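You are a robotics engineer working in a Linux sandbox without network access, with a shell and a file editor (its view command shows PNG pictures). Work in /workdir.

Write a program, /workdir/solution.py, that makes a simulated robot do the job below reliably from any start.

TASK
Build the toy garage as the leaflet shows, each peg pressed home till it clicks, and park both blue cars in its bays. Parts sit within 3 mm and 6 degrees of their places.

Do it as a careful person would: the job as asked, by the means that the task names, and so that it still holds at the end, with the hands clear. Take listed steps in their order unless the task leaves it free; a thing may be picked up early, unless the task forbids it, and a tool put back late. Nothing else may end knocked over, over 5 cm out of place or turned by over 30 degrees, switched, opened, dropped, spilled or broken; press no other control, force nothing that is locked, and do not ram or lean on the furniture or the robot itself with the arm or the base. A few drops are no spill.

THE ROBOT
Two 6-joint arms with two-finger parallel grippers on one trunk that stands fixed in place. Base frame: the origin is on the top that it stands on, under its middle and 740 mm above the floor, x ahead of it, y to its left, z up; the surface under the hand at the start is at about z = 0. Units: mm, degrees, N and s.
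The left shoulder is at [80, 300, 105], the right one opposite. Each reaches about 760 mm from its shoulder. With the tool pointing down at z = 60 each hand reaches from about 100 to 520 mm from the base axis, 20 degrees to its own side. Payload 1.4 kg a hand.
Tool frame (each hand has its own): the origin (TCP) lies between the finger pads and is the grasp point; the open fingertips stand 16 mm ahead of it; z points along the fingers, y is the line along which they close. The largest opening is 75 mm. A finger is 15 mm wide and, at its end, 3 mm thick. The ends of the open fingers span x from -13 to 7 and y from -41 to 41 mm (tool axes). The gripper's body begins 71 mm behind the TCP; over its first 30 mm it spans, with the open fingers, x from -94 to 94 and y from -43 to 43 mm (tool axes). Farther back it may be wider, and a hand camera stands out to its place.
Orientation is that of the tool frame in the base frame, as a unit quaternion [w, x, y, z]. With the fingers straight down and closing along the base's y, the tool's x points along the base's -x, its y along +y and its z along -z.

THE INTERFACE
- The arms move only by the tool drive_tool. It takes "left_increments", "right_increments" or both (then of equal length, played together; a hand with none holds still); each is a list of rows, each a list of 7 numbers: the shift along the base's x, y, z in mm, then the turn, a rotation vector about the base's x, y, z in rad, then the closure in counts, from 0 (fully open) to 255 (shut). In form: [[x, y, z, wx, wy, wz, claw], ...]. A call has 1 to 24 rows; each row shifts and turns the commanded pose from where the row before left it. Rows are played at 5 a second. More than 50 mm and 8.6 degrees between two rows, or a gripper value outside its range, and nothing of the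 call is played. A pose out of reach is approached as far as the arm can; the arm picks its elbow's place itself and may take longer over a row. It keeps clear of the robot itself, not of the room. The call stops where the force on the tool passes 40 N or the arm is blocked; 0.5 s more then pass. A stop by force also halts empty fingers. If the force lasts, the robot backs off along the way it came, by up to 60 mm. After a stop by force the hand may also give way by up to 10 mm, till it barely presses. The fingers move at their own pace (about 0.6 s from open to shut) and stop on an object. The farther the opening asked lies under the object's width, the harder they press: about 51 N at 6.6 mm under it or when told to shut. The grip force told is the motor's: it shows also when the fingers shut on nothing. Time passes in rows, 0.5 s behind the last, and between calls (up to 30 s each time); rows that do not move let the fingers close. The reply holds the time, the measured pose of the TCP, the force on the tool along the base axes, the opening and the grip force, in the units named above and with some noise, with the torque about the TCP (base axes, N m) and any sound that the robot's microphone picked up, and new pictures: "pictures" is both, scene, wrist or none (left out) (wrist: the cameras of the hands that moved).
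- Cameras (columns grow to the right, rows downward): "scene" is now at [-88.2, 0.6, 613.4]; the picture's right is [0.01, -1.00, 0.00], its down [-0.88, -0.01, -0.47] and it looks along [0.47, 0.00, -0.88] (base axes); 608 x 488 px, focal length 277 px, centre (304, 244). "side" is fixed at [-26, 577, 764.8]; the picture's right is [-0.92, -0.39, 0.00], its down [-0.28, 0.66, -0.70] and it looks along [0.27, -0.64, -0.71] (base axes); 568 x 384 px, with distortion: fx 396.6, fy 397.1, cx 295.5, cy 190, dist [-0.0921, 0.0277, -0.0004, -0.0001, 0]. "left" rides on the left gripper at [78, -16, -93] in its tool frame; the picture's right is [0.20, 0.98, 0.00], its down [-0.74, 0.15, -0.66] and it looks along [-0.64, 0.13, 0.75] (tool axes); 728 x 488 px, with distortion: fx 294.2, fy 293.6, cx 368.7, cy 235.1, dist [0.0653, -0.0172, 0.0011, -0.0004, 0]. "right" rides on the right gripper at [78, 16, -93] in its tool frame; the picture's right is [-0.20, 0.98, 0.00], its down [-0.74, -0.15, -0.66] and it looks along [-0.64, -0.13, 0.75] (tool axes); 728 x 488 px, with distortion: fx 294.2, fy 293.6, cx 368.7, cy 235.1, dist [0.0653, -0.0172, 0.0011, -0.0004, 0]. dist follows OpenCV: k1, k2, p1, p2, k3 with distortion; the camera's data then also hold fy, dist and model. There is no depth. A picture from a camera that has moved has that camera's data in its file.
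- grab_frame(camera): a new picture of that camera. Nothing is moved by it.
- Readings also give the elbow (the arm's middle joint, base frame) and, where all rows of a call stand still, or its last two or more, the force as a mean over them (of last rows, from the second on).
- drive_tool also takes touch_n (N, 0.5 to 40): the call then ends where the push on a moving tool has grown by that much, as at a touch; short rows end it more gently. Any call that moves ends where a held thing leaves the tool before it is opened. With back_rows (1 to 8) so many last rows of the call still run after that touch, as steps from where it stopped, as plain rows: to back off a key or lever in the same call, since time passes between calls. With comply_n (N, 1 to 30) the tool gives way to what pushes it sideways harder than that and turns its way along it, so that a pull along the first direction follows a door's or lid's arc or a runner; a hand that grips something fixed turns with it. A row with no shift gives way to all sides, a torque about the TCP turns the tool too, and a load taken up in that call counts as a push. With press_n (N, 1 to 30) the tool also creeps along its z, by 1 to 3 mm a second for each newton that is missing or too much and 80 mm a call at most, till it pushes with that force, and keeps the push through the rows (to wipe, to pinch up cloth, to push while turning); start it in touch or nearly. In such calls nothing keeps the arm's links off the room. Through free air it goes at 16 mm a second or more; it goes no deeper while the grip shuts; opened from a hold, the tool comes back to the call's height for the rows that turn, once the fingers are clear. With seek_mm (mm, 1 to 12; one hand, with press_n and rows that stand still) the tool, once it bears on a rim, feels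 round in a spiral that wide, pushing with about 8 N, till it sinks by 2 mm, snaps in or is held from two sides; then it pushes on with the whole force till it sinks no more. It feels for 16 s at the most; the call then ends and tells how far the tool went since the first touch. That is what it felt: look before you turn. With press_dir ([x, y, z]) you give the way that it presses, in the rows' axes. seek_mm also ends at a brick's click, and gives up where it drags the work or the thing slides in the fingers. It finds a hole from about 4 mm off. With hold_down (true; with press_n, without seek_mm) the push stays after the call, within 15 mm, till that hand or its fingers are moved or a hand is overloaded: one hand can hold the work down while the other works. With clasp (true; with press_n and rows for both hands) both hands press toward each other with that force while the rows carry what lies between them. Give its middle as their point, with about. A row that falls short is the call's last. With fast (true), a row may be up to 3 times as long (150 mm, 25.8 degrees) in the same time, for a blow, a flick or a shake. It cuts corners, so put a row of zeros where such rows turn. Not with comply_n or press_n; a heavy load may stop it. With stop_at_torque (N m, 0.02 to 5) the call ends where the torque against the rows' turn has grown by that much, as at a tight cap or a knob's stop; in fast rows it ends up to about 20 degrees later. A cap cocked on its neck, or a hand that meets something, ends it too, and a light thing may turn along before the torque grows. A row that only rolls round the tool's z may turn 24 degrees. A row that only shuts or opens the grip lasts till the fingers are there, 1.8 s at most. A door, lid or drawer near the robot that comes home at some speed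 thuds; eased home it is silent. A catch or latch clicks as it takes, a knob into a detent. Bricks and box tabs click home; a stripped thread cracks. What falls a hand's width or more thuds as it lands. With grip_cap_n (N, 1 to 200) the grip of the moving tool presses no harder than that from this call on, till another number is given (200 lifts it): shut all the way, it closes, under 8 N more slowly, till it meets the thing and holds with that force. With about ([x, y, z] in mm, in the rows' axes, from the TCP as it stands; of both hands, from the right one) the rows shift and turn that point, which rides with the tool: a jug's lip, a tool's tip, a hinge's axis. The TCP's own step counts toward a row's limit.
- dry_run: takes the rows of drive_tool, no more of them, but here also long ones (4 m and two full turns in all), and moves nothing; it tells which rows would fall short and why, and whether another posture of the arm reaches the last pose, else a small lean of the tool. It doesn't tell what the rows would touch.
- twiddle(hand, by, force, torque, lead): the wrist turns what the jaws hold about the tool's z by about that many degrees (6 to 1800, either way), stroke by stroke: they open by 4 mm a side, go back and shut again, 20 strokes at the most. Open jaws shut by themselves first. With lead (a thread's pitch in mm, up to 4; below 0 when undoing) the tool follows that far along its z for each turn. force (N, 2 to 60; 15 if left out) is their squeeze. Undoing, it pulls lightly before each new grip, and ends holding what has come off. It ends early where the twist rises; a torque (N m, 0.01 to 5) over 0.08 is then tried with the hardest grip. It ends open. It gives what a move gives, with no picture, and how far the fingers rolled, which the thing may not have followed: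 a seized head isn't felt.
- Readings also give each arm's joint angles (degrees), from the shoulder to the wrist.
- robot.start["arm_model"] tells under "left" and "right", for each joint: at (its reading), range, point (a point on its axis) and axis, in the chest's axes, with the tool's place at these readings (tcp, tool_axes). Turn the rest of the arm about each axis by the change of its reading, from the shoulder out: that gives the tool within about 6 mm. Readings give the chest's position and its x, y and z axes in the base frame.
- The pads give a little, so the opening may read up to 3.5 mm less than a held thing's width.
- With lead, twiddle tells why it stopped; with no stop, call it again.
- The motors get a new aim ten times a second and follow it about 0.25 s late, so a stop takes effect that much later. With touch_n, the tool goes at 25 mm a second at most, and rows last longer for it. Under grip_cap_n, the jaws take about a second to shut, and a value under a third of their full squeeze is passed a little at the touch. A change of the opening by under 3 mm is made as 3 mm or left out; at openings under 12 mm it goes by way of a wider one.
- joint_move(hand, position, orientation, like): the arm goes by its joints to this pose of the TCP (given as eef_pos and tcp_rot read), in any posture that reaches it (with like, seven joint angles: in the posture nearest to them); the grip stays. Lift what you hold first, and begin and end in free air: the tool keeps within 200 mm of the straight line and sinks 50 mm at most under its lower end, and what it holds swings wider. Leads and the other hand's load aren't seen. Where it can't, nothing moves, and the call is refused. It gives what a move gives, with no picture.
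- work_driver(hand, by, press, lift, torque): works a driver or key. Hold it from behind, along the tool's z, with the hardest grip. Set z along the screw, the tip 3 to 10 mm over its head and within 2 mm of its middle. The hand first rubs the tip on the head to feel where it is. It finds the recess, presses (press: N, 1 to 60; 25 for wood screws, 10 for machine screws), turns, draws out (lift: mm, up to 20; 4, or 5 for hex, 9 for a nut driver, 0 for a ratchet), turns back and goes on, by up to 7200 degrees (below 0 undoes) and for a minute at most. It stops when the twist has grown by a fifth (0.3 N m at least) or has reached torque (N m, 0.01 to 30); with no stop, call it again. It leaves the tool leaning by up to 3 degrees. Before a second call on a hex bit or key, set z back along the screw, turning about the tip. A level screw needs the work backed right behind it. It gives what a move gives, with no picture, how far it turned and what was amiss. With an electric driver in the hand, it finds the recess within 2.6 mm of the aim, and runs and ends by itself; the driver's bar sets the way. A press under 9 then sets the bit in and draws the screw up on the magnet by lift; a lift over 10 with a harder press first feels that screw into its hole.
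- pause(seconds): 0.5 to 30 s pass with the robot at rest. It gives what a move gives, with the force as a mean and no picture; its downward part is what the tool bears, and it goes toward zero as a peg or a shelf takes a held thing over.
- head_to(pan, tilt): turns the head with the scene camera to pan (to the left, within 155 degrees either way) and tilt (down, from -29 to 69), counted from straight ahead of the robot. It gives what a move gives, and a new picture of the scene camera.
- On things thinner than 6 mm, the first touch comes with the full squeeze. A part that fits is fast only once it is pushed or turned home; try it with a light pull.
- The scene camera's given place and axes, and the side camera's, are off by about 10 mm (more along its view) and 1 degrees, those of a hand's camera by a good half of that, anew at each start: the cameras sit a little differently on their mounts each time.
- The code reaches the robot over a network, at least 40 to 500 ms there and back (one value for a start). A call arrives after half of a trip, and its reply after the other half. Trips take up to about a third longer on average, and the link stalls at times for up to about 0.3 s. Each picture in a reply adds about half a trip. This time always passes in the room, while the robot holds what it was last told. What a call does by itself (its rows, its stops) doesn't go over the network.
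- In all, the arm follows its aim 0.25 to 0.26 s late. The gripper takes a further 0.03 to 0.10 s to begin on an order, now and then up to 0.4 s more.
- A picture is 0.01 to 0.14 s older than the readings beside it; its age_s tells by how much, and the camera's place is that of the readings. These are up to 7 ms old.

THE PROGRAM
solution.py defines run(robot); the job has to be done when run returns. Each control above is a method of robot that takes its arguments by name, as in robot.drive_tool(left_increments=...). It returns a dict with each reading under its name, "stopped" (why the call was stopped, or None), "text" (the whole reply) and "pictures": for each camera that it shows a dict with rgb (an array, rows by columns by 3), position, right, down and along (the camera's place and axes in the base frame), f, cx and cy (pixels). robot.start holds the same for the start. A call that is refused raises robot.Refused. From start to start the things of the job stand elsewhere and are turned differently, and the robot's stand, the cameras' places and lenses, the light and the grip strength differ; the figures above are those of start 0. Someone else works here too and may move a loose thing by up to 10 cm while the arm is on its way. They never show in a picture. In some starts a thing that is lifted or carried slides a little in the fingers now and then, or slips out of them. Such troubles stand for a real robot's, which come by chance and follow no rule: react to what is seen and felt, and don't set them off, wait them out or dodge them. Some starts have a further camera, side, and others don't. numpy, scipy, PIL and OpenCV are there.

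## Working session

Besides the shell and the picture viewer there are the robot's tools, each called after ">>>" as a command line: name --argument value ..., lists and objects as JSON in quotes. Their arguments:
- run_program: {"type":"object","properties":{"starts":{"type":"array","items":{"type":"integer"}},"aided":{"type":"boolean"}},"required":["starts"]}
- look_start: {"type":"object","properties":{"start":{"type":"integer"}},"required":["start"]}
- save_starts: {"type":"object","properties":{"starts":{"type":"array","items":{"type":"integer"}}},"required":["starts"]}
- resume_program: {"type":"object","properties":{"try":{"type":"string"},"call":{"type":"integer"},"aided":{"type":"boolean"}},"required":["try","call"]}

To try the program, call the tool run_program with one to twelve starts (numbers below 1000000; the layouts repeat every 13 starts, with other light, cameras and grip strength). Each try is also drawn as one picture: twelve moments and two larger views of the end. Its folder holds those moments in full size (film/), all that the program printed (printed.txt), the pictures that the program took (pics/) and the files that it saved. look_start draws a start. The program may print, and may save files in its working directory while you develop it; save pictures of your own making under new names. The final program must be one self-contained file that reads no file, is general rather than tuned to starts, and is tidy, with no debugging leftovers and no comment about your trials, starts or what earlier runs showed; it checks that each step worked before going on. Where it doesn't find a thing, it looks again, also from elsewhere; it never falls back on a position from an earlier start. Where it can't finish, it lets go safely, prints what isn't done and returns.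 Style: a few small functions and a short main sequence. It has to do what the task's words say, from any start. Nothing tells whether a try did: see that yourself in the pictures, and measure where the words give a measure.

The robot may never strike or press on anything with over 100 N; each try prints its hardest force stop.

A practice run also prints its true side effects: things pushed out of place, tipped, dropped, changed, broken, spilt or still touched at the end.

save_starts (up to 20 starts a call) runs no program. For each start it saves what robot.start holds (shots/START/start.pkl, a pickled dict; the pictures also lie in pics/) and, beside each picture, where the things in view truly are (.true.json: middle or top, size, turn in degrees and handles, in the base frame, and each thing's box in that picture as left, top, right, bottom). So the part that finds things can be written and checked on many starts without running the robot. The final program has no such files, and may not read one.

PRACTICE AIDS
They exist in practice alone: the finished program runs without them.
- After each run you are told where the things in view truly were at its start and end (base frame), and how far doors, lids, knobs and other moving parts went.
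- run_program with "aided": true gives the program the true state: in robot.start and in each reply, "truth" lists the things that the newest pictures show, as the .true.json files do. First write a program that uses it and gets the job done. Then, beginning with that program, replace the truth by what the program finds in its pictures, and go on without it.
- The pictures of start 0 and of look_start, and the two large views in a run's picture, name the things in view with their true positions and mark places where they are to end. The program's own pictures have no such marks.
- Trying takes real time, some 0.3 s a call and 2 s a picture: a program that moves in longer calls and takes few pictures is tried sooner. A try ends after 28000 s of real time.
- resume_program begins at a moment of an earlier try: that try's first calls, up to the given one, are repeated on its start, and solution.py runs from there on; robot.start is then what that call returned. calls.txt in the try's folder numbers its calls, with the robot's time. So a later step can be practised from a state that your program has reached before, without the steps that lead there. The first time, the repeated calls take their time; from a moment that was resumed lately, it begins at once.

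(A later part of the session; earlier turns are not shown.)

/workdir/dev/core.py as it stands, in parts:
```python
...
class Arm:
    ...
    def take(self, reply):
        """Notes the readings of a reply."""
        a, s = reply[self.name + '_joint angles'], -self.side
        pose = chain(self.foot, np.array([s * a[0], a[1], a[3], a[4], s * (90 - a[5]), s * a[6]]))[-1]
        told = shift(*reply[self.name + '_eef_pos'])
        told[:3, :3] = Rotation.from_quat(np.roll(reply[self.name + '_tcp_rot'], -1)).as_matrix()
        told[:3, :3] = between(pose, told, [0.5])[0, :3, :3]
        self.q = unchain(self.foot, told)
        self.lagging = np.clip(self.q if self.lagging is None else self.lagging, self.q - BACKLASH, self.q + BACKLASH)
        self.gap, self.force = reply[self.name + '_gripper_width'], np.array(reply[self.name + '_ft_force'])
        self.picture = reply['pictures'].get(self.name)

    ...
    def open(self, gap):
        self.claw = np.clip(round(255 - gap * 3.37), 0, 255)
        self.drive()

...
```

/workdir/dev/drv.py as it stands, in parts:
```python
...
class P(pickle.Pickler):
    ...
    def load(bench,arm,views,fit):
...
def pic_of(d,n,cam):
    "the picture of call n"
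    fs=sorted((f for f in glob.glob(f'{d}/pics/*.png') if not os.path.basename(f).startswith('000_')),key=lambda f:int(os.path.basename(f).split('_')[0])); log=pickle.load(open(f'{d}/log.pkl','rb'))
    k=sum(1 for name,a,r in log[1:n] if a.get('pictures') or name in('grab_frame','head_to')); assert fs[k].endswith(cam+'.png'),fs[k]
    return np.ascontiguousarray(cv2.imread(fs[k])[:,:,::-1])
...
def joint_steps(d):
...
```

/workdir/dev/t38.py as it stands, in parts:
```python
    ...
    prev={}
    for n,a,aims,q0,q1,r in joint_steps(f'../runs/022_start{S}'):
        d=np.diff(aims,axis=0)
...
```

```bash
cd /workdir/dev && cat > a1.py <<'EOF'
from drv import *
np.set_printoptions(precision=1,suppress=True,linewidth=200)
d='../runs/'+sys.argv[1]; a,b=int(sys.argv[2]),int(sys.argv[3])
log=pickle.load(open(d+'/log.pkl','rb'))
js={n:x for n,*x in joint_steps(d)}
for n in range(a,b):
    name,k,r=log[n]
    if name=='dry_run': print(n,'dry',[len(v) for v in k.values()],r['text'][:420].replace('\n',' '))
    elif n in js:
        arm,aims,q0,q1,r=js[n]
        print(n,arm,len(aims)-1,'aim',aims[0],'->',aims[-1],'q',q1, r['stopped'], r[arm+'_joint angles'])
        if len(sys.argv)>4 and n==int(sys.argv[4]): print(aims)
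EOF
python a1.py 028_start68 787 804 790 | cut -c1-520
```

```text
787 left 1 aim [-17.6   7.2  83.6  61.1 -20.1 -60.3] -> [-17.6   7.2  83.6  61.1 -20.1 -60.3] q [-17.5   7.3  83.4  62.1 -19.1 -60. ] None [17.5, 7.3, 0.0, 83.4, 62.0, 70.9, 60.0]
788 right 1 aim [  0.2 -35.1 100.   54.6  -0.3  -0.1] -> [  0.2 -35.1 100.   54.6  -0.3  -0.1] q [  1.3 -35.2 100.   54.   -0.9   0.7] None [1.3, -35.1, 0.0, 100.0, 53.9, 90.9, 0.7]
789 dry [] every row is in reach
790 right 24 aim [  0.2 -35.1 100.   54.6  -0.3  -0.1] -> [ 42.4   0.1 154.6 -74.9   7.4  57.5] q [ 19.1 -55.8 100.3  53.9 -16.7   2.3] None [18.0, -55.8, 0.0, 100.3, 53.8, 105.6, 2.1]
[[   0.2  -35.1  100.    54.6   -0.3   -0.1]
 [   1.   -38.4  100.1   54.1   -0.8    0.3]
 [   1.8  -41.7  100.1   53.5   -1.4    0.7]
 [   2.   -47.6  100.1   53.5   -1.6    0.8]
 [   3.3  -53.7  100.1   53.4   -2.8    0.9]
 [-180.   -31.7  103.5  194.5   -0.4 -179.5]
 [   5.7  -55.4  103.8   45.3   -1.5    4.5]
 [   7.1  -52.1  106.9   38.2   -0.2    7.6]
 [   9.1  -48.8  109.9   31.     0.5   10.7]
 [  11.3  -45.4  113.    23.9    1.1   13.9]
 [  13.5  -42.   116.    16.7    1.6   17. ]
 [  15.7  -38.6  119.1    9.6    2.2   20.2]
 [  18.   -35.3  122.1    2.4    2.7   23.3]
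 [  20.2  -31.9  125.1   -4.7    3.2   26.5]
 [  22.5  -28.6  128.2  -11.8    3.6   29.6]
 [  24.8  -25.2  131.2  -18.9    4.1   32.8]
 [  27.   -21.9  134.2  -26.1    4.6   36. ]
 [  29.3  -18.6  137.2  -33.2    5.1   39.1]
 [  31.6  -15.3  140.2  -40.3    5.6   42.3]
 [  33.8  -12.   143.2  -47.4    6.1   45.4]
 [  36.1   -8.8  146.3  -54.5    6.6   48.6]
 [  38.4   -5.5  149.3  -61.6    7.    51.7]
 [  40.6   -2.3  152.3  -68.7    7.5   54.9]
 [  42.9    0.9  155.3  -75.8    8.    58.1]
 [  42.4    0.1  154.6  -74.9    7.4   57.5]]
791 right 2 aim [ 42.4   0.1 154.6 -74.9   7.4  57.5] -> [ 42.4   0.1 154.6 -74.9   7.4  57.5] q [ 22.3 -55.7 100.3  54.  -21.4   3. ] None [18.9, -55.8, 0.0, 100.3, 53.8, 107.9, 2.4]
792 right 1 aim [ 42.4   0.1 154.6 -74.9   7.4  57.5] -> [ 42.4   0.1 154.6 -74.9   7.4  57.5] q [ 21.8 -55.7 100.3  54.  -20.8   2.9] None [18.9, -55.8, 0.0, 100.4, 53.8, 107.9, 2.4]
793 dry [] every row is in reach
794 right 24 aim [ 42.4   0.1 154.6 -74.9   7.4  57.5] -> [ 35.4 -56.4 105.2  50.  -30.7   9.2] q [-97.2 -31.4  86.1 -10.   80.6  -1.9] None [-97.2, -31.4, 0.0, 86.1, -9.7, 9.4, -2.1]
795 dry [] every row is in reach
796 right 24 aim [ 35.4 -56.4 105.2  50.  -30.7   9.2] -> [ 40.8 -55.  125.6  27.6 -20.   24.6] q [-107.4  -40.4   94.9   -9.9   74.    -1.6] None [-107.4, -40.4, 0.0, 95.0, -10.0, 16.0, -1.5]
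797 dry [] right hand would fall short: row 22 (row 22: joint 5 at its end (1 is at the shoulder); short by 5.0 mm and 1.0 degrees; another posture of the arm reaches the last pose)
798 dry [] right hand would fall short: row 22 (row 22: joint 5 at its end (1 is at the shoulder); short by 5.0 mm and 1.0 degrees; another posture of the arm reaches the last pose)
799 left 3 aim [-17.6   7.2  83.6  61.1 -20.1 -60.3] -> [-17.6   7.2  83.6  61.1 -20.1 -60.3] q [-17.5   7.3  83.4  62.  -19.2 -60. ] None [17.5, 7.3, 0.0, 83.4, 62.0, 70.8, 60.0]
800 dry [] right hand would fall short: row 14, 15, 16, 17, 18, 19 (row 14: the arm is stretched; short by 10.0 mm and 3.0 degrees; no clear posture reaches the last pose from here)
801 dry [] right hand would fall short: row 14, 15, 16, 17, 18, 19 (row 14: the arm is stretched; short by 10.0 mm and 3.0 degrees; no clear posture reaches the last pose from here)
802 left 3 aim [-17.6   7.2  83.6  61.1 -20.1 -60.3] -> [-17.6   7.2  83.6  61.1 -20.1 -60.3] q [-17.5   7.3  83.3  62.  -19.2 -60. ] None [17.5, 7.3, 0.0, 83.4, 62.0, 70.8, 60.0]
803 dry [] right hand would fall short: row 14, 15, 16, 17, 18, 19 (row 14: the arm is stretched; short by 10.0 mm and 3.0 degrees; no clear posture reaches the last pose from here)
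```

```bash
cd /workdir/dev && cat > a2.py <<'EOF'
from drv import *
np.set_printoptions(precision=1,suppress=True,linewidth=200)
def radius(q):
    a=np.radians(q); p=a[...,1]+a[...,2]
    return 20+264*np.sin(a[...,1])+245*np.sin(p)-60*np.cos(p)+74*np.sin(p+a[...,3])
for d in sorted(glob.glob('../runs/02[4-8]_start*')):
    if not os.path.exists(d+'/log.pkl'): continue
    js=joint_steps(d); rs=[(np.nanmin(radius(aims)),n) for n,a,aims,q0,q1,r in js]
    off=[(np.nanmax(abs(aims[-1]-q1)).round(),n) for n,a,aims,q0,q1,r in js[:] if 1]
    oor=[(n,[v[-38:] for k,v in r.items() if 'out of reach' in k][0]) for n,a,aims,q0,q1,r in js if any('out of reach' in k for k in r)]
    print(d[8:],[(int(a),n) for a,n in sorted(rs)[:3]],[(int(a),n) for a,n in sorted(off)[-3:]],len(oor),oor[:1])
EOF
python a2.py | cut -c1-200; grep -h "out of reach" ../runs/02[4-8]*/out.txt | sed 's/.*row [0-9]*: //' | cut -c1-100 | sort | uniq -c | sort -rn | head -20
```

```text
024_start26 [(114, 633), (115, 560), (121, 717)] [(5, 676), (5, 736), (6, 677)] 0 []
024_start28 [(78, 755), (79, 756), (79, 758)] [(8, 791), (10, 319), (10, 577)] 0 []
024_start29 [(25, 398), (52, 605), (59, 400)] [(7, 1026), (11, 246), (14, 248)] 0 []
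024_start31 [(54, 985), (54, 987), (56, 1238)] [(9, 311), (13, 1203), (15, 954)] 0 []
024_start32 [(69, 21), (69, 22), (69, 24)] [(5, 349), (6, 115), (10, 117)] 0 []
024_start33 [(93, 491), (108, 24), (110, 25)] [(7, 226), (7, 271), (10, 272)] 0 []
024_start34 [(40, 512), (116, 368), (117, 21)] [(5, 1023), (7, 316), (7, 661)] 0 []
024_start36 [(6, 814), (121, 31), (122, 113)] [(6, 726), (8, 346), (8, 650)] 0 []
024_start37 [(30, 777), (44, 456), (48, 775)] [(6, 471), (8, 472), (14, 498)] 0 []
024_start38 [(81, 535), (83, 130), (83, 131)] [(6, 162), (6, 816), (6, 900)] 0 []
025_start31 [(3, 540), (5, 447), (49, 550)] [(7, 982), (9, 485), (11, 1016)] 0 []
025_start32 [(69, 24), (69, 21), (69, 22)] [(6, 840), (9, 115), (12, 116)] 0 []
025_start33 [(76, 573), (89, 575), (108, 24)] [(6, 328), (8, 373), (10, 374)] 0 []
025_start36 [(121, 31), (123, 110), (123, 959)] [(9, 299), (10, 300), (10, 417)] 0 []
025_start40 [(74, 513), (107, 555), (119, 859)] [(7, 570), (12, 572), (132, 744)] 0 []
025_start41 [(116, 92), (122, 31), (123, 827)] [(5, 1026), (5, 1027), (6, 418)] 0 []
025_start43 [(1, 494), (52, 530), (62, 516)] [(5, 336), (5, 1010), (8, 338)] 0 []
025_start45 [(81, 371), (122, 393), (123, 164)] [(6, 116), (10, 118), (13, 120)] 0 []
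025_start50 [(15, 805), (48, 803), (54, 766)] [(6, 443), (6, 904), (8, 444)] 0 []
025_start51 [(99, 525), (115, 110), (116, 111)] [(5, 785), (5, 866), (6, 786)] 0 []
026_start52 [(78, 563), (87, 51), (89, 52)] [(5, 672), (6, 613), (6, 673)] 0 []
026_start53 [(59, 573), (121, 339), (122, 445)] [(12, 487), (12, 629), (15, 631)] 0 []
026_start54 [(0, 648), (16, 646), (102, 29)] [(8, 638), (10, 639), (11, 318)] 0 []
026_start55 [(12, 785), (47, 600), (77, 747)] [(7, 617), (7, 944), (8, 532)] 0 []
026_start56 [(86, 950), (91, 663), (91, 418)] [(8, 518), (10, 519), (11, 321)] 0 []
026_start57 [(101, 365), (103, 534), (112, 29)] [(7, 591), (9, 507), (12, 593)] 0 []
026_start58 [(65, 903), (66, 900), (66, 901)] [(6, 824), (10, 113), (12, 115)] 0 []
026_start60 [(30, 561), (121, 534), (123, 372)] [(8, 323), (9, 628), (11, 324)] 0 []
026_start61 [(83, 645), (98, 679), (101, 801)] [(5, 476), (6, 905), (7, 906)] 0 []
026_start63 [(40, 793), (57, 436), (64, 791)] [(7, 454), (7, 698), (8, 455)] 0 []
028_start68 [(1, 677), (5, 675), (7, 794)] [(129, 792), (133, 794), (148, 796)] 1 [(790, 'ure; short by 21.0 mm and 4.0 degrees)')]
028_start69 [(1, 549), (39, 461), (63, 992)] [(5, 731), (5, 732), (9, 388)] 0 []
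028_start70 [(73, 494), (88, 346), (88, 348)] [(8, 465), (10, 268), (12, 549)] 0 []
028_start73 [(98, 980), (98, 981), (98, 983)] [(11, 386), (11, 819), (18, 460)] 0 []
      1 the arm can't take that pose from this posture; short by 21.0 mm and 4.0 degrees)"}
```

```bash
cd /workdir && cat src/g_plan.py; cat dev/plan.py
```

```text
# ---------------------------------------------------------------- choosing grasps

PLAY = 13  # by how much the fingers are wider than the part on their way in and out
BACK_OFF = shift(0, 0, -np.array([0, 20, 40, 60]))
HAND_OVER_COST = 5
SLIPS = twist([(1, 0, 1, 0, 1.5, 0), (-1, 0, 1, 0, -1.5, 0)])  # how a grasp may differ from its plan


def swept_balls(gap):
    """The hand's balls with the fingers open, and those of the fingers' ends when they are shut on the part."""
    return np.concatenate([hand_balls(gap), hand_balls(gap - PLAY)[..., np.r_[:22, 35:57], :]], -2)


def pad_frame(point, closing):
    """A frame at a grip's point, its y along the line on which the fingers close."""
    across, frame = unit(np.cross(closing, (0, 0, -1) if abs(closing[Z]) < 0.5 else (0, 1, 0))), shift(*point)
    frame[:3, :3] = np.c_[across, closing, np.cross(across, closing)]
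    return frame


def usual_grips(shape):
    """Poses of the tool all round each of the part's grips, with their width and cost."""
    for point, closing, width, cost in shape.grips:
        around = (pad_frame(point, closing) @ turn(Y, np.arange(0, 360, 15))[:, None] @ turn(Z, [0, 180])).reshape(-1, 4, 4)
        for depth, extra in shape.depths:
            yield around @ shift(0, 0, -depth), width, cost + extra


def odd_grips(part, rng, count=4000):
    """The same from above, for a part in a tight spot: slid and tipped at random, so long as both pads bear on it."""
    shape = part.shape
    for point, closing, width, cost in shape.grips:
        x, z, depth = rng.uniform(-1, 1, (3, count)) * [[0.4 * shape.radius], [0.4 * shape.radius], [5]]
        poses = (pad_frame(point, closing) @ shift(x, 0, z) @ turn(Y, rng.uniform(0, 360, count))
                 @ turn(Z, rng.choice([0, 180], count)) @ shift(0, 0, -8 - depth))
        poses = poses[(part.pose @ poses)[:, Z, Z] < -0.3]
        pads = np.mgrid[-5:5:3, -1:2:2, 2:15:3].reshape(3, -1).T * [1, 0.3 * width, 1]
        bearing = (shape.solids.distance(apply(poses, pads)) < 0).reshape(-1, 4, 2, 5).sum((1, 3)).min(1)
        yield poses[bearing >= 4], width, cost + 0.6 * shape.radius / bearing[bearing >= 4]


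class Grasps:
    """Ways to hold one kind of part: the tool's pose in the part's frame, the width, the opening and a cost."""

    def __init__(self, shape, grips, play):
        found = []
        for poses, width, cost in grips:
            shut, wide = hand_balls(width + 1), hand_balls(min(width + play, 75))
            fits = (shape.solids.distance(apply(poses, shut[:, :3])) - shut[:, 3]).min(1) > -0.2
            room = (shape.solids.distance(apply(poses[:, None] @ BACK_OFF, wide[:, :3])) - wide[:, 3]).min((1, 2))
            sights = unit(apply(poses, (78, 0, -93)) - shape.centre)
            end_on = np.maximum(0.7 - norm(shape.size * np.sqrt(1 - sights ** 2)) / norm(shape.size), 0)
            costs = cost + np.maximum(4 - room, 0) / 3 + 12 * end_on
            found.append([values[fits & (room > 0.8)] for values in (poses, np.full(len(poses), width), costs)])
        self.poses, self.widths, self.costs = map(np.concatenate, zip(*found))
        self.gaps, self.known_pairs = np.minimum(self.widths + play, 75), None

    def __getitem__(self, number):
        return self.poses[number], self.widths[number], self.gaps[number]

    def meeting(self, pose, gap, among=slice(None)):
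        """The cost of a hand-over between a hand at that pose and one with each of the grasps."""
        own, others = swept_balls(gap), inv(pose) @ self.poses[among]
        k = np.flatnonzero(others[:, Z, Z] < 0.5)
        balls = swept_balls(self.gaps[among][k])
        room = np.zeros(len(others))
        room[k] = apart(apply(others[k], balls[..., :3]), balls[..., 3], own[:, :3], own[:, 3]).min(1, initial=50)
        return np.where(room > 2.5, HAND_OVER_COST + (np.maximum(9 - room, 0) / 4) ** 2, np.inf)

    def pairs(self):
        if self.known_pairs is None:
            self.known_pairs = np.full((len(self.poses),) * 2, np.inf)
            for k, (pose, gap) in enumerate(zip(self.poses, self.gaps)):
                self.known_pairs[k, k:] = self.known_pairs[k:, k] = self.meeting(pose, gap, slice(k, None))
        return self.known_pairs


def squeeze(room, ample, scant):
    """The cost of having so little room: none if ample, steep under scant, and no way at all well under that."""
    return np.where(room > scant - 2.5, (np.maximum(ample - room, 0) / (ample - scant) * 1.5) ** 2
                    + 3 * np.maximum(scant - room, 0) ** 2, np.inf)


def cramped(q):
    """The cost of being near the joints' limits somewhere on each way."""
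    return squeeze(slack_of(q).min(-1), 9, 0.5)


def unsteady(q):
    """The cost of a straight way on which the joints have far to turn or the arm is nearly stretched."""
    turned = abs(q[..., -1, :] - q[..., 0, :]).sum(-1)
    return np.nan_to_num((np.maximum(turned - 45, 0) / 20) ** 2 + (np.maximum(60 - q[..., 0, 2], 0) / 18) ** 2)


def stop_costs(bench, arm, part, tools, gaps, floor):
    """The cost of coming to each of the tool poses with open fingers, of shutting them and of lifting from there."""
    strict = arm.solve(np.stack([tools, raised(tools, 13)], 1))
    costs = cramped(strict) + (1 + tools[:, Z, Z]) * 2
    k = np.flatnonzero(np.isfinite(costs))
    if len(k):
        q = arm.solve(np.concatenate([tools[k, None] @ BACK_OFF, raised(tools[k], 35)[:, None]], 1), LEAN)
        room = np.minimum(bench.clearance(arm, np.nan_to_num(q), hand_balls(gaps[k])[:, None], floor, part).min(1),
                          bench.clearance(arm, np.nan_to_num(q[:, 0]), hand_balls(gaps[k] - PLAY), floor, part))
        costs[k] += squeeze(room, 8, 2.5) + unsteady(q[:, :4]) + np.where(slack_of(q).min(1) > -1.5, 0, np.inf)
    return costs, strict[:, 0]


def press_costs(arm, q, point):
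    """The cost of pushing down on the point from each posture: the more the arm gives, the higher."""
    frames = arm.frames(q)
    pressing = q + strain(frames, point, -25 * UPRIGHT)
    give = norm(arm.frames(pressing)[-1][..., :3, 3] - frames[-1][..., :3, 3])
    room = off_column(arm, *body_balls(arm, pressing, hand_balls(20))).min(-1)
    costs = (give / 55) ** 2 + (np.maximum(give - 85, 0) / 10) ** 2 + (np.maximum(35 - room, 0) / 12) ** 2
    return cramped(pressing[:, None] * 0.95) + np.nan_to_num(costs)


def seat_costs(bench, arm, part, seat, grasps, gaps):
    """The cost of bringing the part home with each grasp, for each of its turns that look alike."""
    poses = seat @ part.shape.turns[:, None]
    tools = (poses @ grasps).reshape(-1, 4, 4)
    costs, q = stop_costs(bench, arm, part, tools, np.tile(gaps, len(poses)), 4)
    if part.shape not in (CAR, DECK):
        socket = apply(seat, part.shape.socket)
        costs += press_costs(arm, q, socket)
        costs += (norm(apply(tools, (0, 0, 6))[:, :2] - socket[:2]) / max(12, part.shape.radius / 3)) ** 2
        fingers = hand_balls(np.tile(gaps, len(poses)) - PLAY)[:, :70]
        spare = (apply(tools, fingers[..., :3])[..., Z] - fingers[..., 3]).min(1) - socket[Z]
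        costs += squeeze(spare - bench.mishaps / 2, 8, 4.5)
    return costs.reshape(len(poses), -1)


def costs_to_go(bench, part, seat, hand_overs):
    """For each arm and grasp, the least cost of getting the part into the seat with up to so many hand-overs."""
    grasps = GRASPS[part.shape]
    costs = np.array([np.mean([seat_costs(bench, arm, part, seat, grasps.poses @ slip, grasps.gaps) for slip in SLIPS], 0).min(0)
                      for arm in bench.arms]) + 1.5 * grasps.costs
    for _ in range(hand_overs):
        costs = np.minimum(costs, (grasps.pairs() + costs[::-1, None]).min(2) + grasps.costs)
    return costs


def pick_costs(bench, arm, part, grasps):
    """The cost of taking the part up with each of the grasps; higher near those that have just failed."""
    tools = part.pose @ grasps.poses
    costs = stop_costs(bench, arm, part, tools, grasps.gaps, part.lowest)[0]
    for tool in [tool for tried, tool in bench.tried if tried is arm]:
        costs += 1 + 6 * np.exp(-(norm(apply(tools, (78, 0, -93)) - apply(tool, (78, 0, -93))) / 50) ** 2)
    return costs + bench.rng.random(len(costs)) * bench.mishaps / 2


def choose_pick(bench, parts, seat):
    """The best of the parts to take for the seat, the arm for it and the grasp."""
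    shape = parts[0].shape
    grasps = GRASPS[shape]
    picks = np.array([[pick_costs(bench, arm, part, grasps) for arm in bench.arms] for part in parts])
    costs = picks + costs_to_go(bench, parts[0], seat, 0)
    if costs.min() > HAND_OVER_COST + 2:
        costs = picks + costs_to_go(bench, parts[0], seat, 3)
    k, side, number = np.unravel_index(costs.argmin(), costs.shape)
    options = [(costs.min(), parts[k], bench.arms[side], grasps[number])]
    if picks[k, side, number] > 12 or np.isinf(costs.min()):
        for part in parts:
            odd = Grasps(shape, odd_grips(part, bench.rng), 0.6 * PLAY)
            for arm in bench.arms:
                costs = pick_costs(bench, arm, part, odd) + odd.costs + 4 * HAND_OVER_COST
                options += [(cost, part, arm, odd[number]) for number, cost in enumerate(costs)]
    cost, *pick = min(options, key=first)
    if np.isinf(cost):
        raise Trouble(f'no way to take a {shape.name} to its place')
    return pick


def choose_hand_over(bench, part, costs):
    """Of the other hand's grasps with these costs: the best that both arms can meet at, with the giver's posture."""
    giver, taker, grasps = part.carrier, bench.other(part.carrier), GRASPS[part.shape]
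    places = shift(*bench.rng.uniform([190, -130, 130], [400, 130, 290], (4000, 3)).T)
    places[:, :3, :3] = Rotation.random(len(places), bench.rng).as_matrix()
    places = places @ shift(*-part.shape.centre)
    giving = giver.solve((places @ inv(part.place))[:, None] @ BACK_OFF[[0, 3]])
    effort = cramped(giving) + unsteady(giving) + places[:, Z, 3] / 150
    effort += np.nan_to_num(abs(giving[:, 0] - giver.lagging).sum(1)) / 300
    places, giving, effort = (values[np.isfinite(effort)] for values in (places, giving, effort))
    best = (np.inf, None, None)
    for number in np.argsort(costs)[:12]:
        if costs[number] + effort.min(initial=np.inf) < best[0]:
            taking = taker.solve((places @ grasps.poses[number])[:, None] @ BACK_OFF[[0, 3]])
            total = costs[number] + effort + cramped(taking) + unsteady(taking)
            for k in np.argsort(total)[:15]:
                if total[k] < best[0] and all(
                        bench.clearance(arm, q[k], hand, 60, part).min() > 20 for arm, q, hand in
                        ((giver, giving, bench.laden(giver)), (taker, taking, hand_balls(grasps.gaps[number])))):
                    middles, radii = body_balls(giver, giving[k, 0], hand_balls(giver.gap))
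                    others, sizes = body_balls(taker, taking[k, 0], hand_balls(grasps.gaps[number]))
                    if min(apart(middles[-12:], radii[-12:], others, sizes).min(),
                           apart(others[-12:], sizes[-12:], middles, radii).min()) > 25:
                        best = (total[k], grasps[number], giving[k, 0])
    return best


GRASPS = {shape: Grasps(shape, usual_grips(shape), PLAY) for shape in (PUMP, PILLAR, DECK, RAMP, SIGN, LAMP, CAR, RAIL)}


# planner test without robot: perfect tracking, noisy grasps
from drv import *
import os
def cache():
    f='/workdir/tmp/pairs.pkl'; old=pickle.load(open(f,'rb')) if os.path.exists(f) else {}; new={}
    for s,g in GRASPS.items():
        key=(s.name,g.poses.round(3).tobytes(),g.gaps.tobytes())
        if key in old: g.known_pairs=old[key]
        new[key]=g.pairs()
    if set(new)!=set(old): pickle.dump(new,open(f,'wb'))
cache()
rng=np.random.default_rng(0); LOG=[]; S={}
core.BACKLASH[:]=0
def drive(self,aims=(),still=1,**o):
    aims=np.reshape(aims,(-1,6)); S['rows']+=len(aims)+still
    if len(aims): self.q=self.lagging=self.aim=aims[-1]
def follow(self,postures,pace):
    way=self.spaced([self.lagging,*postures],pace); b=S['bench']
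    self.drive(way[1:])
def settle(self,tool,*a,**k):
    q=self.solve(tool)
    if slack_of(q)>-3: self.drive([q])
def open_(self,gap):
    self.gap=gap if gap else self.leeway-PLAY-0.9 if self.leeway<75 else 47
Arm.drive,Arm.follow,Arm.settle,Arm.open,Arm.relax=drive,follow,settle,open_,lambda s:None
Arm.friction=lambda s,q:np.zeros(np.shape(q))
START=pickle.load(open('/workdir/shots/0/start.pkl','rb')); LENS={}
def look(s,arm):
    if arm.name not in LENS: g=arm.gap; arm.gap=75; LENS[arm.name]=View(START['pictures'][arm.name],arm,np.zeros((0,4))); arm.gap=g
    return LENS[arm.name]
Bench.look=look; Seating.cross_check=lambda *a:None
core.bearings=lambda bench,view,marks,rough=False:{p:(1,100) for p in marks}
core.track=lambda *a:1
core.check_car=lambda bench,view,car,seat:(setattr(car,'carrier',bench.base),setattr(car,'place',seat))
def check_load(bench,arm,views=(),doubts=None):
    if doubts is not None: arm.load.place=twist(rng.normal(size=6)*[1,0,1,0,1.2,0])@inv(arm.grasp)
core.check_load=check_load
def push(arm,tool,point,f): return True
core.push=push
Seating.lower=lambda s,h:(s.aim(),s.arm.line(raised(s.home,max(h,0))))
core.dbg=lambda *a:LOG.append(a)
def load(st):
    f=f'/workdir/tmp/b{st}.pkl'; T=truth_of(st)
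    if os.path.exists(f): bench=undump(f)
    else:
        bench=undump('/workdir/tmp/b1.pkl'); bench.parts=[p for p in bench.parts if p.shape in TRAYS]
    for shape in missing(bench):
        for t in T:
            if KINDS.get(t['name']) is shape and not any(p.shape is shape and norm(p.centre-t['centre'])<25 for p in bench.parts):
                p=truth_part(t); p.place=raised(p.place,-2)
                if t['tilt']>5: p.place=min((truth_part(t,sg).place for sg in (1,-1)),key=lambda M:abs(apply(M,shape.corners)[:,2].min()-3))
                bench.parts.append(p)
                if shape is BASE: bench.base=p
    for p in bench.parts: p.source=p.pose
    bench.mishaps=0; bench.middle=bench.base.centre[1]; bench.fence(max(440,*[p.centre[0]+20 for p in bench.parts]))
    for a in bench.arms: a.q=a.lagging=a.aim=a.parked; a.sag=np.zeros(6); a.__dict__.pop('friction',0); a.rubbing=FRICTION; a.load=None; a.gap=75; a.force=np.zeros(3)
    return bench
def job(bench,verbose=False):
    S['bench']=bench; S['rows']=0; out=[]
    for shape,seat in list(jobs(bench)):
        LOG.clear(); err=''
        for bench.mishaps in range(3):
            try: mount(bench,shape,seat); break
            except Trouble as e:
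                err+=' !'+str(e)
                if verbose: print(traceback.format_exc()[-700:]); [print(*l) for l in LOG]
        else:
            for a in bench.arms: a.load=None; a.q=a.lagging=a.aim=a.parked
            p=next(p for p in bench.parts if p.shape is shape and p.carrier is not bench.base); p.carrier,p.place=bench.base,seat; err+=' FAILED'
        d=[l for l in LOG if l[0]=='  direct']; h=sum(l[0]=='hand over' for l in LOG)
        out.append(f"{shape.name[:3]}{'H'*h}:{d[-1][2].min() if d else -1:.0f}{d[-1][1][0] if d else ''}{''.join(f'(w{l[1]} {l[3]:.1f} {l[4]:.1f} {l[2].round()})' for l in LOG if l[0]=='  watcher')}{err}")
    return ' '.join(out)
if __name__=='__main__':
    for a in sys.argv[1:]:
        st,_,yaw=a.partition(':'); bench=load(int(st.rstrip('v'))); t=time.time()
        rng=np.random.default_rng(int(os.environ.get('SEED',0))); bench.rng=np.random.default_rng(int(os.environ.get('SEED',0)))
        if yaw: bench.base.place=bench.base.place@turn(Z,float(yaw))
        print(a,'base',bench.base.centre[:2].round(),rotvec(bench.base.pose)[2].round(),job(bench,'v' in st),round(time.time()-t),flush=True)
```

```bash
cd /workdir && ls runs/027_start73/pics/*.png | tail -32 | xargs -n1 basename | tr '\n' ' '; ls runs/027_start73/film; cat runs/027_start73/pics/$(ls runs/027_start73/pics | grep json | tail -1) | head -c 600; tail -n 130 runs/027_start73/calls.txt | awk '{printf "%s:%s:%s ", $1,$2,substr($4,1,3)}'; cat mont.py
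```

```text
512_right.png 515_right.png 518_right.png 527_right.png 536_left.png 539_left.png 548_left.png 554_left.png 558_right.png 561_right.png 575_right.png 578_right.png 584_left.png 587_left.png 598_left.png 603_left.png 606_left.png 624_left.png 632_right.png 637_right.png 644_right.png 649_right.png 657_right.png 660_right.png 661_left.png 664_right.png 665_left.png 674_right.png 675_left.png 683_right.png 691_right.png 700_left.png 00_0s.png
01_36s.png
02_67s.png
03_109s.png
04_179s.png
05_253s.png
06_318s.png
07_439s.png
08_546s.png
09_758s.png
10_895s.png
11_1038s.png
{"position": [400.3, 278.9, 331.5], "right": [0.8209, -0.5509, 0.1501], "down": [-0.5458, -0.6799, 0.4898], "along": [-0.1678, -0.484, -0.8588], "f": 294.2, "cx": 368.7, "cy": 235.1, "fy": 293.6, "dist": [0.0653, -0.0172, 0.0011, -0.0004, 0], "model": "radial", "age_s": 0.023}547:862.8:dry 548:867.4:dri 549:867.5:dry 550:871.9:dri 551:872.7:dri 552:874.2:dry 553:879.5:dri 554:879.6:dry 555:882.6:dri 556:883.4:dri 557:884.1:dry 558:886.7:dri 559:887.5:dri 560:889.8:dri 561:889.8:dry 562:891.8:dri 563:891.9:dry 564:893.4:dri 565:894.6:dri 566:895.4:dri 567:896.1:dri 568:896.9:dri 569:897.7:dri 570:898.5:dri 571:899.3:dri 572:899.3:dry 573:900.7:dri 574:900.8:dry 575:902.1:dri 576:902.9:dri 577:904.5:dri 578:904.6:dry 579:906.5:dri 580:906.7:dry 581:911.3:dri 582:911.4:dry 583:916.4:dri 584:917.2:dri 585:917.4:dry 586:919.4:dri 587:919.5:dry 588:921.7:dri 589:922.5:dri 590:922.7:dry 591:924.6:dri 592:924.8:dry 593:930.4:dri 594:930.4:dry 595:933.0:dri 596:933.8:dri 597:934.0:dry 598:936.0:dri 599:936.1:dry 600:938.5:dri 601:939.2:dri 602:939.9:dry 603:945.2:dri 604:946.2:dri 605:946.5:dry 606:951.7:dri 607:952.9:dri 608:953.6:dri 609:954.0:dry 610:957.9:dri 611:958.7:dri 612:959.5:dri 613:961.4:dry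 614:964.4:dri 615:965.2:dri 616:966.0:dri 617:967.4:dry 618:968.8:dri 619:968.8:dry 620:970.6:dri 621:970.7:dry 622:973.0:dri 623:973.1:dry 624:977.3:dri 625:978.1:dri 626:978.9:dri 627:981.2:dri 628:981.2:dry 629:984.0:dri 630:984.2:dry 631:988.4:dri 632:988.5:dry 633:993.1:dri 634:993.9:dri 635:994.1:dry 636:996.1:dri 637:996.2:dry 638:1001.6:dri 639:1001.7:dry 640:1004.6:dri 641:1005.4:dri 642:1005.7:dry 643:1011.1:dri 644:1011.1:dry 645:1012.7:dri 646:1012.9:dry 647:1018.3:dri 648:1018.4:dry 649:1020.4:dri 650:1021.1:dri 651:1021.5:dry 652:1021.6:dry 653:1022.8:dri 654:1024.3:dry 655:1024.4:dry 656:1025.5:dri 657:1026.3:dry 658:1026.3:dry 659:1027.5:dri 660:1027.9:dry 661:1028.0:dry 662:1029.1:dri 663:1030.6:dry 664:1030.7:dry 665:1031.8:dri 666:1032.2:dry 667:1032.2:dry 668:1033.4:dri 669:1033.8:dry 670:1033.9:dry 671:1035.2:dry 672:1035.3:dry 673:1036.6:dry 674:1036.7:dry 675:1038.1:dry 676:1038.1:dry import sys, cv2, numpy as np
out, cols, scale = sys.argv[1], int(sys.argv[2]), float(sys.argv[3])
ims=[]
for f in sys.argv[4:]:
    im=cv2.imread(f); im=cv2.resize(im,None,fx=scale,fy=scale,interpolation=cv2.INTER_AREA if scale<1 else cv2.INTER_CUBIC)
    cv2.putText(im,f.split('/')[-1][:-4],(5,20),0,0.6,(0,0,255),2); ims.append(im)
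H=max(i.shape[0] for i in ims);W=max(i.shape[1] for i in ims)
ims=[cv2.copyMakeBorder(i,0,H-i.shape[0],0,W-i.shape[1],0) for i in ims]
while len(ims)%cols: ims.append(ims[0]*0)
cv2.imwrite(out,np.vstack([np.hstack(ims[k:k+cols]) for k in range(0,len(ims),cols)]))
```

```bash
cd /workdir/runs/027_start73/pics && python - <<'EOF'
import json,glob,numpy as np
for f in sorted(glob.glob('*.json'),key=lambda f:int(f.split('_')[0]))[-20:]:
    j=json.load(open(f)); print(f[:-5],j['position'],np.round(j['along'],2))
EOF
python /workdir/mont.py /workdir/tmp/m.png 4 0.5 598_left.png 603_left.png 606_left.png 624_left.png 632_right.png 649_right.png 657_right.png 660_right.png 661_left.png 664_right.png 665_left.png 675_left.png
```

```text
584_left [85.9, 128.8, 265.3] [ 0.86 -0.45  0.23]
587_left [97.1, 97.3, 274.9] [ 0.85 -0.46  0.24]
598_left [104.3, 79.4, 278.8] [ 0.85 -0.46  0.24]
603_left [132.9, 262.7, 169.3] [ 0.84 -0.14 -0.52]
606_left [145.8, 256.0, 142.4] [ 0.85 -0.13 -0.5 ]
624_left [194.4, 243.1, 140.8] [ 0.95 -0.16 -0.27]
632_right [182.3, 182.3, 310.6] [ 0.34  0.03 -0.94]
637_right [207.1, 87.1, 301.7] [ 0.37  0.01 -0.93]
644_right [299.4, 106.7, 273.8] [-0.27  0.7  -0.66]
649_right [284.2, 1.8, 249.9] [-0.13  0.77 -0.63]
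657_right [192.0, -283.9, 303.8] [ 0.97 -0.12  0.19]
660_right [278.1, -106.4, 211.3] [ 0.31  0.94 -0.11]
661_left [237.8, 222.1, 185.9] [ 0.92 -0.17 -0.35]
664_right [278.2, -106.2, 211.7] [ 0.31  0.94 -0.11]
665_left [246.3, 220.3, 179.6] [ 0.93 -0.17 -0.33]
674_right [278.6, -105.8, 212.3] [ 0.31  0.94 -0.11]
675_left [281.5, 205.0, 172.6] [ 0.94 -0.17 -0.29]
683_right [237.5, 164.8, 308.0] [ 0.43  0.03 -0.9 ]
691_right [356.4, 55.9, 272.7] [-0.34  0.45 -0.83]
700_left [400.3, 278.9, 331.5] [-0.17 -0.48 -0.86]
```

View /workdir/tmp/m.png

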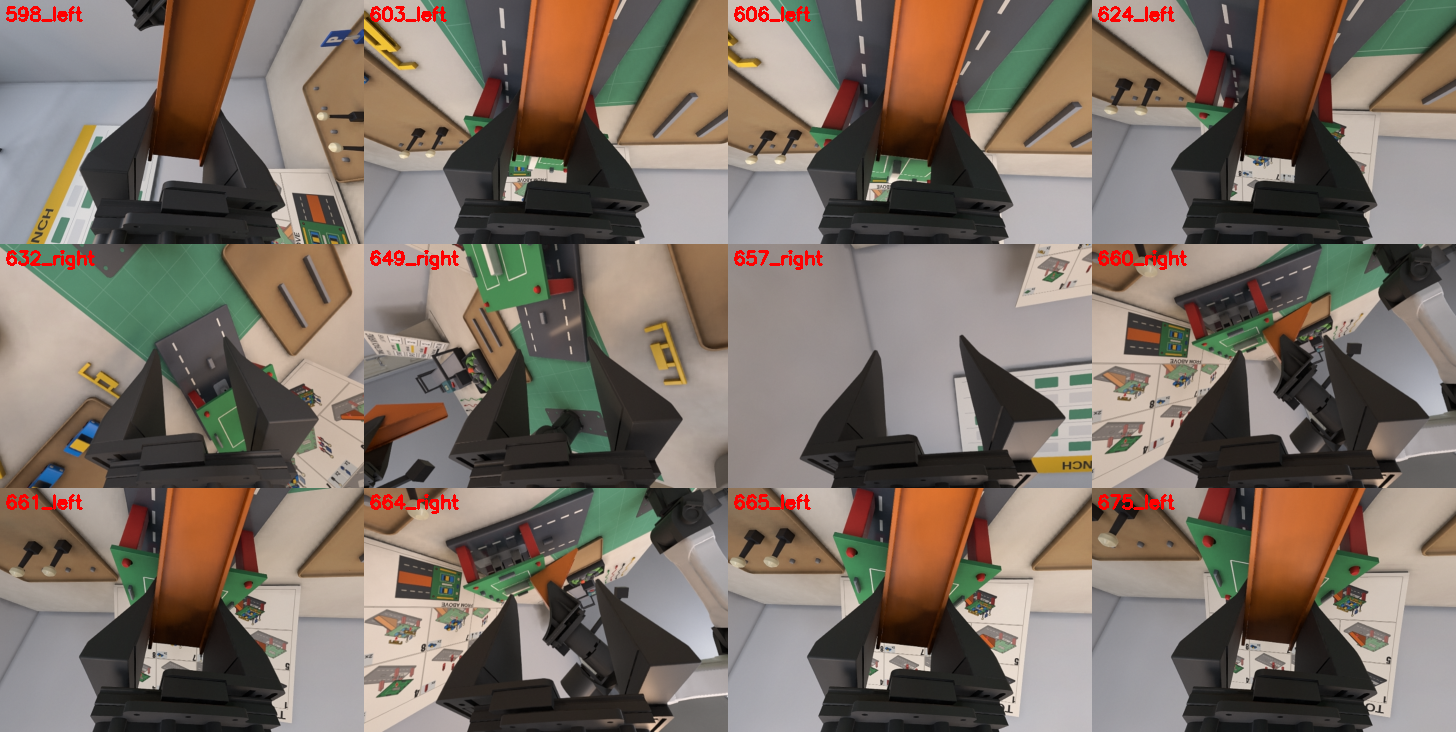

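```bash
cd /workdir && cat > solution.py <<'EOF'
def run(robot):
    s=robot.start
    print({k:v for k,v in s.items() if k.startswith('left') or k not in('text','pictures','arm_model','truth') and not k.startswith(('right','chest','head'))})
EOF
```

```text
(no output)
```

>>> resume_program --try "027_start73" --call 559

```text
start 73: the program ran to its end; ended at 888 s after 0 calls; force stops 0; side effects: garage ramp is still touched; picture: runs/029_start73/film.png
truly, at the start (base frame, mm): garage base middle [297.0, 231.0, 12.0], turned 161.0 degrees; parking deck middle [400.0, 490.0, 25.0], turned -90.0 degrees; mini coupe middle [240.0, -50.0, 17.0], turned -90.0 degrees; mini coupe middle [240.0, -155.0, 17.0], turned -90.0 degrees; fuel pump middle [334.0, -131.0, 12.0], turned 97.0 degrees; fuel pump middle [424.0, 52.0, 8.0], turned -132.0 degrees; pillar middle [465.0, -18.0, 45.0], turned -90.0 degrees; pillar middle [465.0, -76.0, 45.0], turned -90.0 degrees; pillar middle [465.0, -134.0, 45.0], turned -90.0 degrees; pillar middle [465.0, -192.0, 45.0], turned -90.0 degrees; garage ramp middle [260.0, 473.0, 28.0], turned 74.0 degrees; lamp post middle [400.0, -18.0, 38.0], turned -90.0 degrees; lamp post middle [400.0, -76.0, 38.0], turned -90.0 degrees; parking sign middle [330.0, -192.0, 36.0], turned -90.0 degrees; railing middle [199.0, 54.0, 5.0], turned -1.0 degrees; railing middle [142.0, -156.0, 5.0], turned 138.0 degrees
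truly, at the end (base frame, mm): garage base middle [295.0, 230.0, 12.0], turned 161.0 degrees; parking deck middle [353.0, 210.0, 95.0], turned 161.0 degrees; mini coupe middle [240.0, -50.0, 17.0], turned -90.0 degrees; mini coupe middle [240.0, -155.0, 17.0], turned -90.0 degrees; fuel pump middle [376.0, 202.0, 37.0], turned -18.0 degrees; fuel pump middle [330.0, 218.0, 37.0], turned -19.0 degrees; pillar middle [433.0, 254.0, 55.0], turned 162.0 degrees; pillar middle [389.0, 126.0, 55.0], turned 161.0 degrees; pillar middle [317.0, 294.0, 55.0], turned 71.0 degrees; pillar middle [273.0, 165.0, 55.0], turned -19.0 degrees; garage ramp middle [224.0, 255.0, 68.0], turned 162.0 degrees; lamp post middle [400.0, -18.0, 38.0], turned -90.0 degrees; lamp post middle [400.0, -76.0, 38.0], turned -90.0 degrees; parking sign middle [330.0, -192.0, 36.0], turned -90.0 degrees; railing middle [199.0, 54.0, 5.0], turned -1.0 degrees; railing middle [142.0, -156.0, 5.0], turned 138.0 degrees
{'stopped': None, 'clock': 887.5, 'left_eef_pos': [250.7, 240.1, 79.5], 'left_tcp_rot': [0.164, 0.143, 0.975, -0.034], 'left_ft_force': [-0.8, 0.3, 0.6], 'left_mean force': [-0.3, -0.55, 0.36], 'left_wrist_torque': [0.05, -0.03, -0.06], 'left_gripper_width': 47.2, 'left_grip_force': 59.9, 'left_joint angles': [16.4, -24.3, 0.0, 133.7, 51.4, 88.8, 0.0], 'left_elbow': [-25.1, 325.0, 346.1], "left joints allow a turn about the tool's z of": [130.0, -130.0]}
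```

>>> resume_program --try "027_start73" --call 564

```text
start 73: the program ran to its end; ended at 893 s after 0 calls; force stops 0; side effects: garage ramp is still touched; picture: runs/030_start73/film.png
truly, at the start (base frame, mm): garage base middle [297.0, 231.0, 12.0], turned 161.0 degrees; parking deck middle [400.0, 490.0, 25.0], turned -90.0 degrees; mini coupe middle [240.0, -50.0, 17.0], turned -90.0 degrees; mini coupe middle [240.0, -155.0, 17.0], turned -90.0 degrees; fuel pump middle [334.0, -131.0, 12.0], turned 97.0 degrees; fuel pump middle [424.0, 52.0, 8.0], turned -132.0 degrees; pillar middle [465.0, -18.0, 45.0], turned -90.0 degrees; pillar middle [465.0, -76.0, 45.0], turned -90.0 degrees; pillar middle [465.0, -134.0, 45.0], turned -90.0 degrees; pillar middle [465.0, -192.0, 45.0], turned -90.0 degrees; garage ramp middle [260.0, 473.0, 28.0], turned 74.0 degrees; lamp post middle [400.0, -18.0, 38.0], turned -90.0 degrees; lamp post middle [400.0, -76.0, 38.0], turned -90.0 degrees; parking sign middle [330.0, -192.0, 36.0], turned -90.0 degrees; railing middle [199.0, 54.0, 5.0], turned -1.0 degrees; railing middle [142.0, -156.0, 5.0], turned 138.0 degrees
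truly, at the end (base frame, mm): garage base middle [295.0, 230.0, 12.0], turned 161.0 degrees; parking deck middle [354.0, 210.0, 95.0], turned 161.0 degrees; mini coupe middle [240.0, -50.0, 17.0], turned -90.0 degrees; mini coupe middle [240.0, -155.0, 17.0], turned -90.0 degrees; pillar middle [433.0, 254.0, 55.0], turned 162.0 degrees; pillar middle [389.0, 126.0, 55.0], turned 161.0 degrees; pillar middle [317.0, 294.0, 55.0], turned 71.0 degrees; pillar middle [273.0, 165.0, 55.0], turned -19.0 degrees; garage ramp middle [222.0, 255.0, 57.0], turned 161.0 degrees; lamp post middle [400.0, -18.0, 38.0], turned -90.0 degrees; lamp post middle [400.0, -76.0, 38.0], turned -90.0 degrees; parking sign middle [330.0, -192.0, 36.0], turned -90.0 degrees; railing middle [199.0, 54.0, 5.0], turned -1.0 degrees; railing middle [142.0, -156.0, 5.0], turned 138.0 degrees; deck tray middle [350.0, 490.0, 7.0], turned -90.0 degrees; garage leaflet middle [610.0, 200.0, 133.0], turned -90.0 degrees
{'stopped': None, 'clock': 893.4, 'left_eef_pos': [249.3, 239.4, 69.1], 'left_tcp_rot': [0.166, 0.148, 0.974, -0.038], 'left_ft_force': [0.5, -0.6, 5.6], 'left_mean force': [0.85, -1.47, 4.6], 'left_wrist_torque': [0.16, 0.34, -0.02], 'left_gripper_width': 47.2, 'left_grip_force': 59.9, 'left_joint angles': [16.5, -24.8, 0.0, 136.4, 48.7, 88.4, -0.5], 'left_elbow': [-27.1, 326.0, 345.1], "left joints allow a turn about the tool's z of": [130.0, -130.0]}
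```

>>> resume_program --try "027_start73" --call 571

```text
start 73: the program ran to its end; ended at 899 s after 0 calls; force stops 0; side effects: garage ramp is still touched; picture: runs/031_start73/film.png
truly, at the start (base frame, mm): garage base middle [297.0, 231.0, 12.0], turned 161.0 degrees; parking deck middle [400.0, 490.0, 25.0], turned -90.0 degrees; mini coupe middle [240.0, -50.0, 17.0], turned -90.0 degrees; mini coupe middle [240.0, -155.0, 17.0], turned -90.0 degrees; fuel pump middle [334.0, -131.0, 12.0], turned 97.0 degrees; fuel pump middle [424.0, 52.0, 8.0], turned -132.0 degrees; pillar middle [465.0, -18.0, 45.0], turned -90.0 degrees; pillar middle [465.0, -76.0, 45.0], turned -90.0 degrees; pillar middle [465.0, -134.0, 45.0], turned -90.0 degrees; pillar middle [465.0, -192.0, 45.0], turned -90.0 degrees; garage ramp middle [260.0, 473.0, 28.0], turned 74.0 degrees; lamp post middle [400.0, -18.0, 38.0], turned -90.0 degrees; lamp post middle [400.0, -76.0, 38.0], turned -90.0 degrees; parking sign middle [330.0, -192.0, 36.0], turned -90.0 degrees; railing middle [199.0, 54.0, 5.0], turned -1.0 degrees; railing middle [142.0, -156.0, 5.0], turned 138.0 degrees
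truly, at the end (base frame, mm): garage base middle [295.0, 230.0, 12.0], turned 161.0 degrees; parking deck middle [354.0, 210.0, 95.0], turned 161.0 degrees; mini coupe middle [240.0, -50.0, 17.0], turned -90.0 degrees; mini coupe middle [240.0, -155.0, 17.0], turned -90.0 degrees; pillar middle [433.0, 254.0, 55.0], turned 162.0 degrees; pillar middle [389.0, 126.0, 55.0], turned 161.0 degrees; pillar middle [317.0, 294.0, 55.0], turned 71.0 degrees; pillar middle [273.0, 165.0, 55.0], turned -19.0 degrees; garage ramp middle [223.0, 255.0, 56.0], turned 161.0 degrees; lamp post middle [400.0, -18.0, 38.0], turned -90.0 degrees; lamp post middle [400.0, -76.0, 38.0], turned -90.0 degrees; parking sign middle [330.0, -192.0, 36.0], turned -90.0 degrees; railing middle [199.0, 54.0, 5.0], turned -1.0 degrees; railing middle [142.0, -156.0, 5.0], turned 138.0 degrees; deck tray middle [350.0, 490.0, 7.0], turned -90.0 degrees; garage leaflet middle [610.0, 200.0, 133.0], turned -90.0 degrees
{'stopped': None, 'clock': 899.3, 'left_eef_pos': [248.2, 238.6, 66.7], 'left_tcp_rot': [0.162, 0.149, 0.975, -0.036], 'left_ft_force': [-0.3, -0.7, 11.9], 'left_wrist_torque': [0.41, 0.22, -0.01], 'left_gripper_width': 47.2, 'left_grip_force': 60.2, 'left_joint angles': [16.9, -24.3, 0.0, 136.6, 48.6, 88.6, -0.3], 'left_elbow': [-25.2, 325.8, 346.0], 'left hand out of reach, approached as far as the arm can': "row 1 (row 1: the arm would meet the robot's body; short by 8.0 mm and 2.0 degrees)", "left joints allow a turn about the tool's z of": [0.0, -130.0]}
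```

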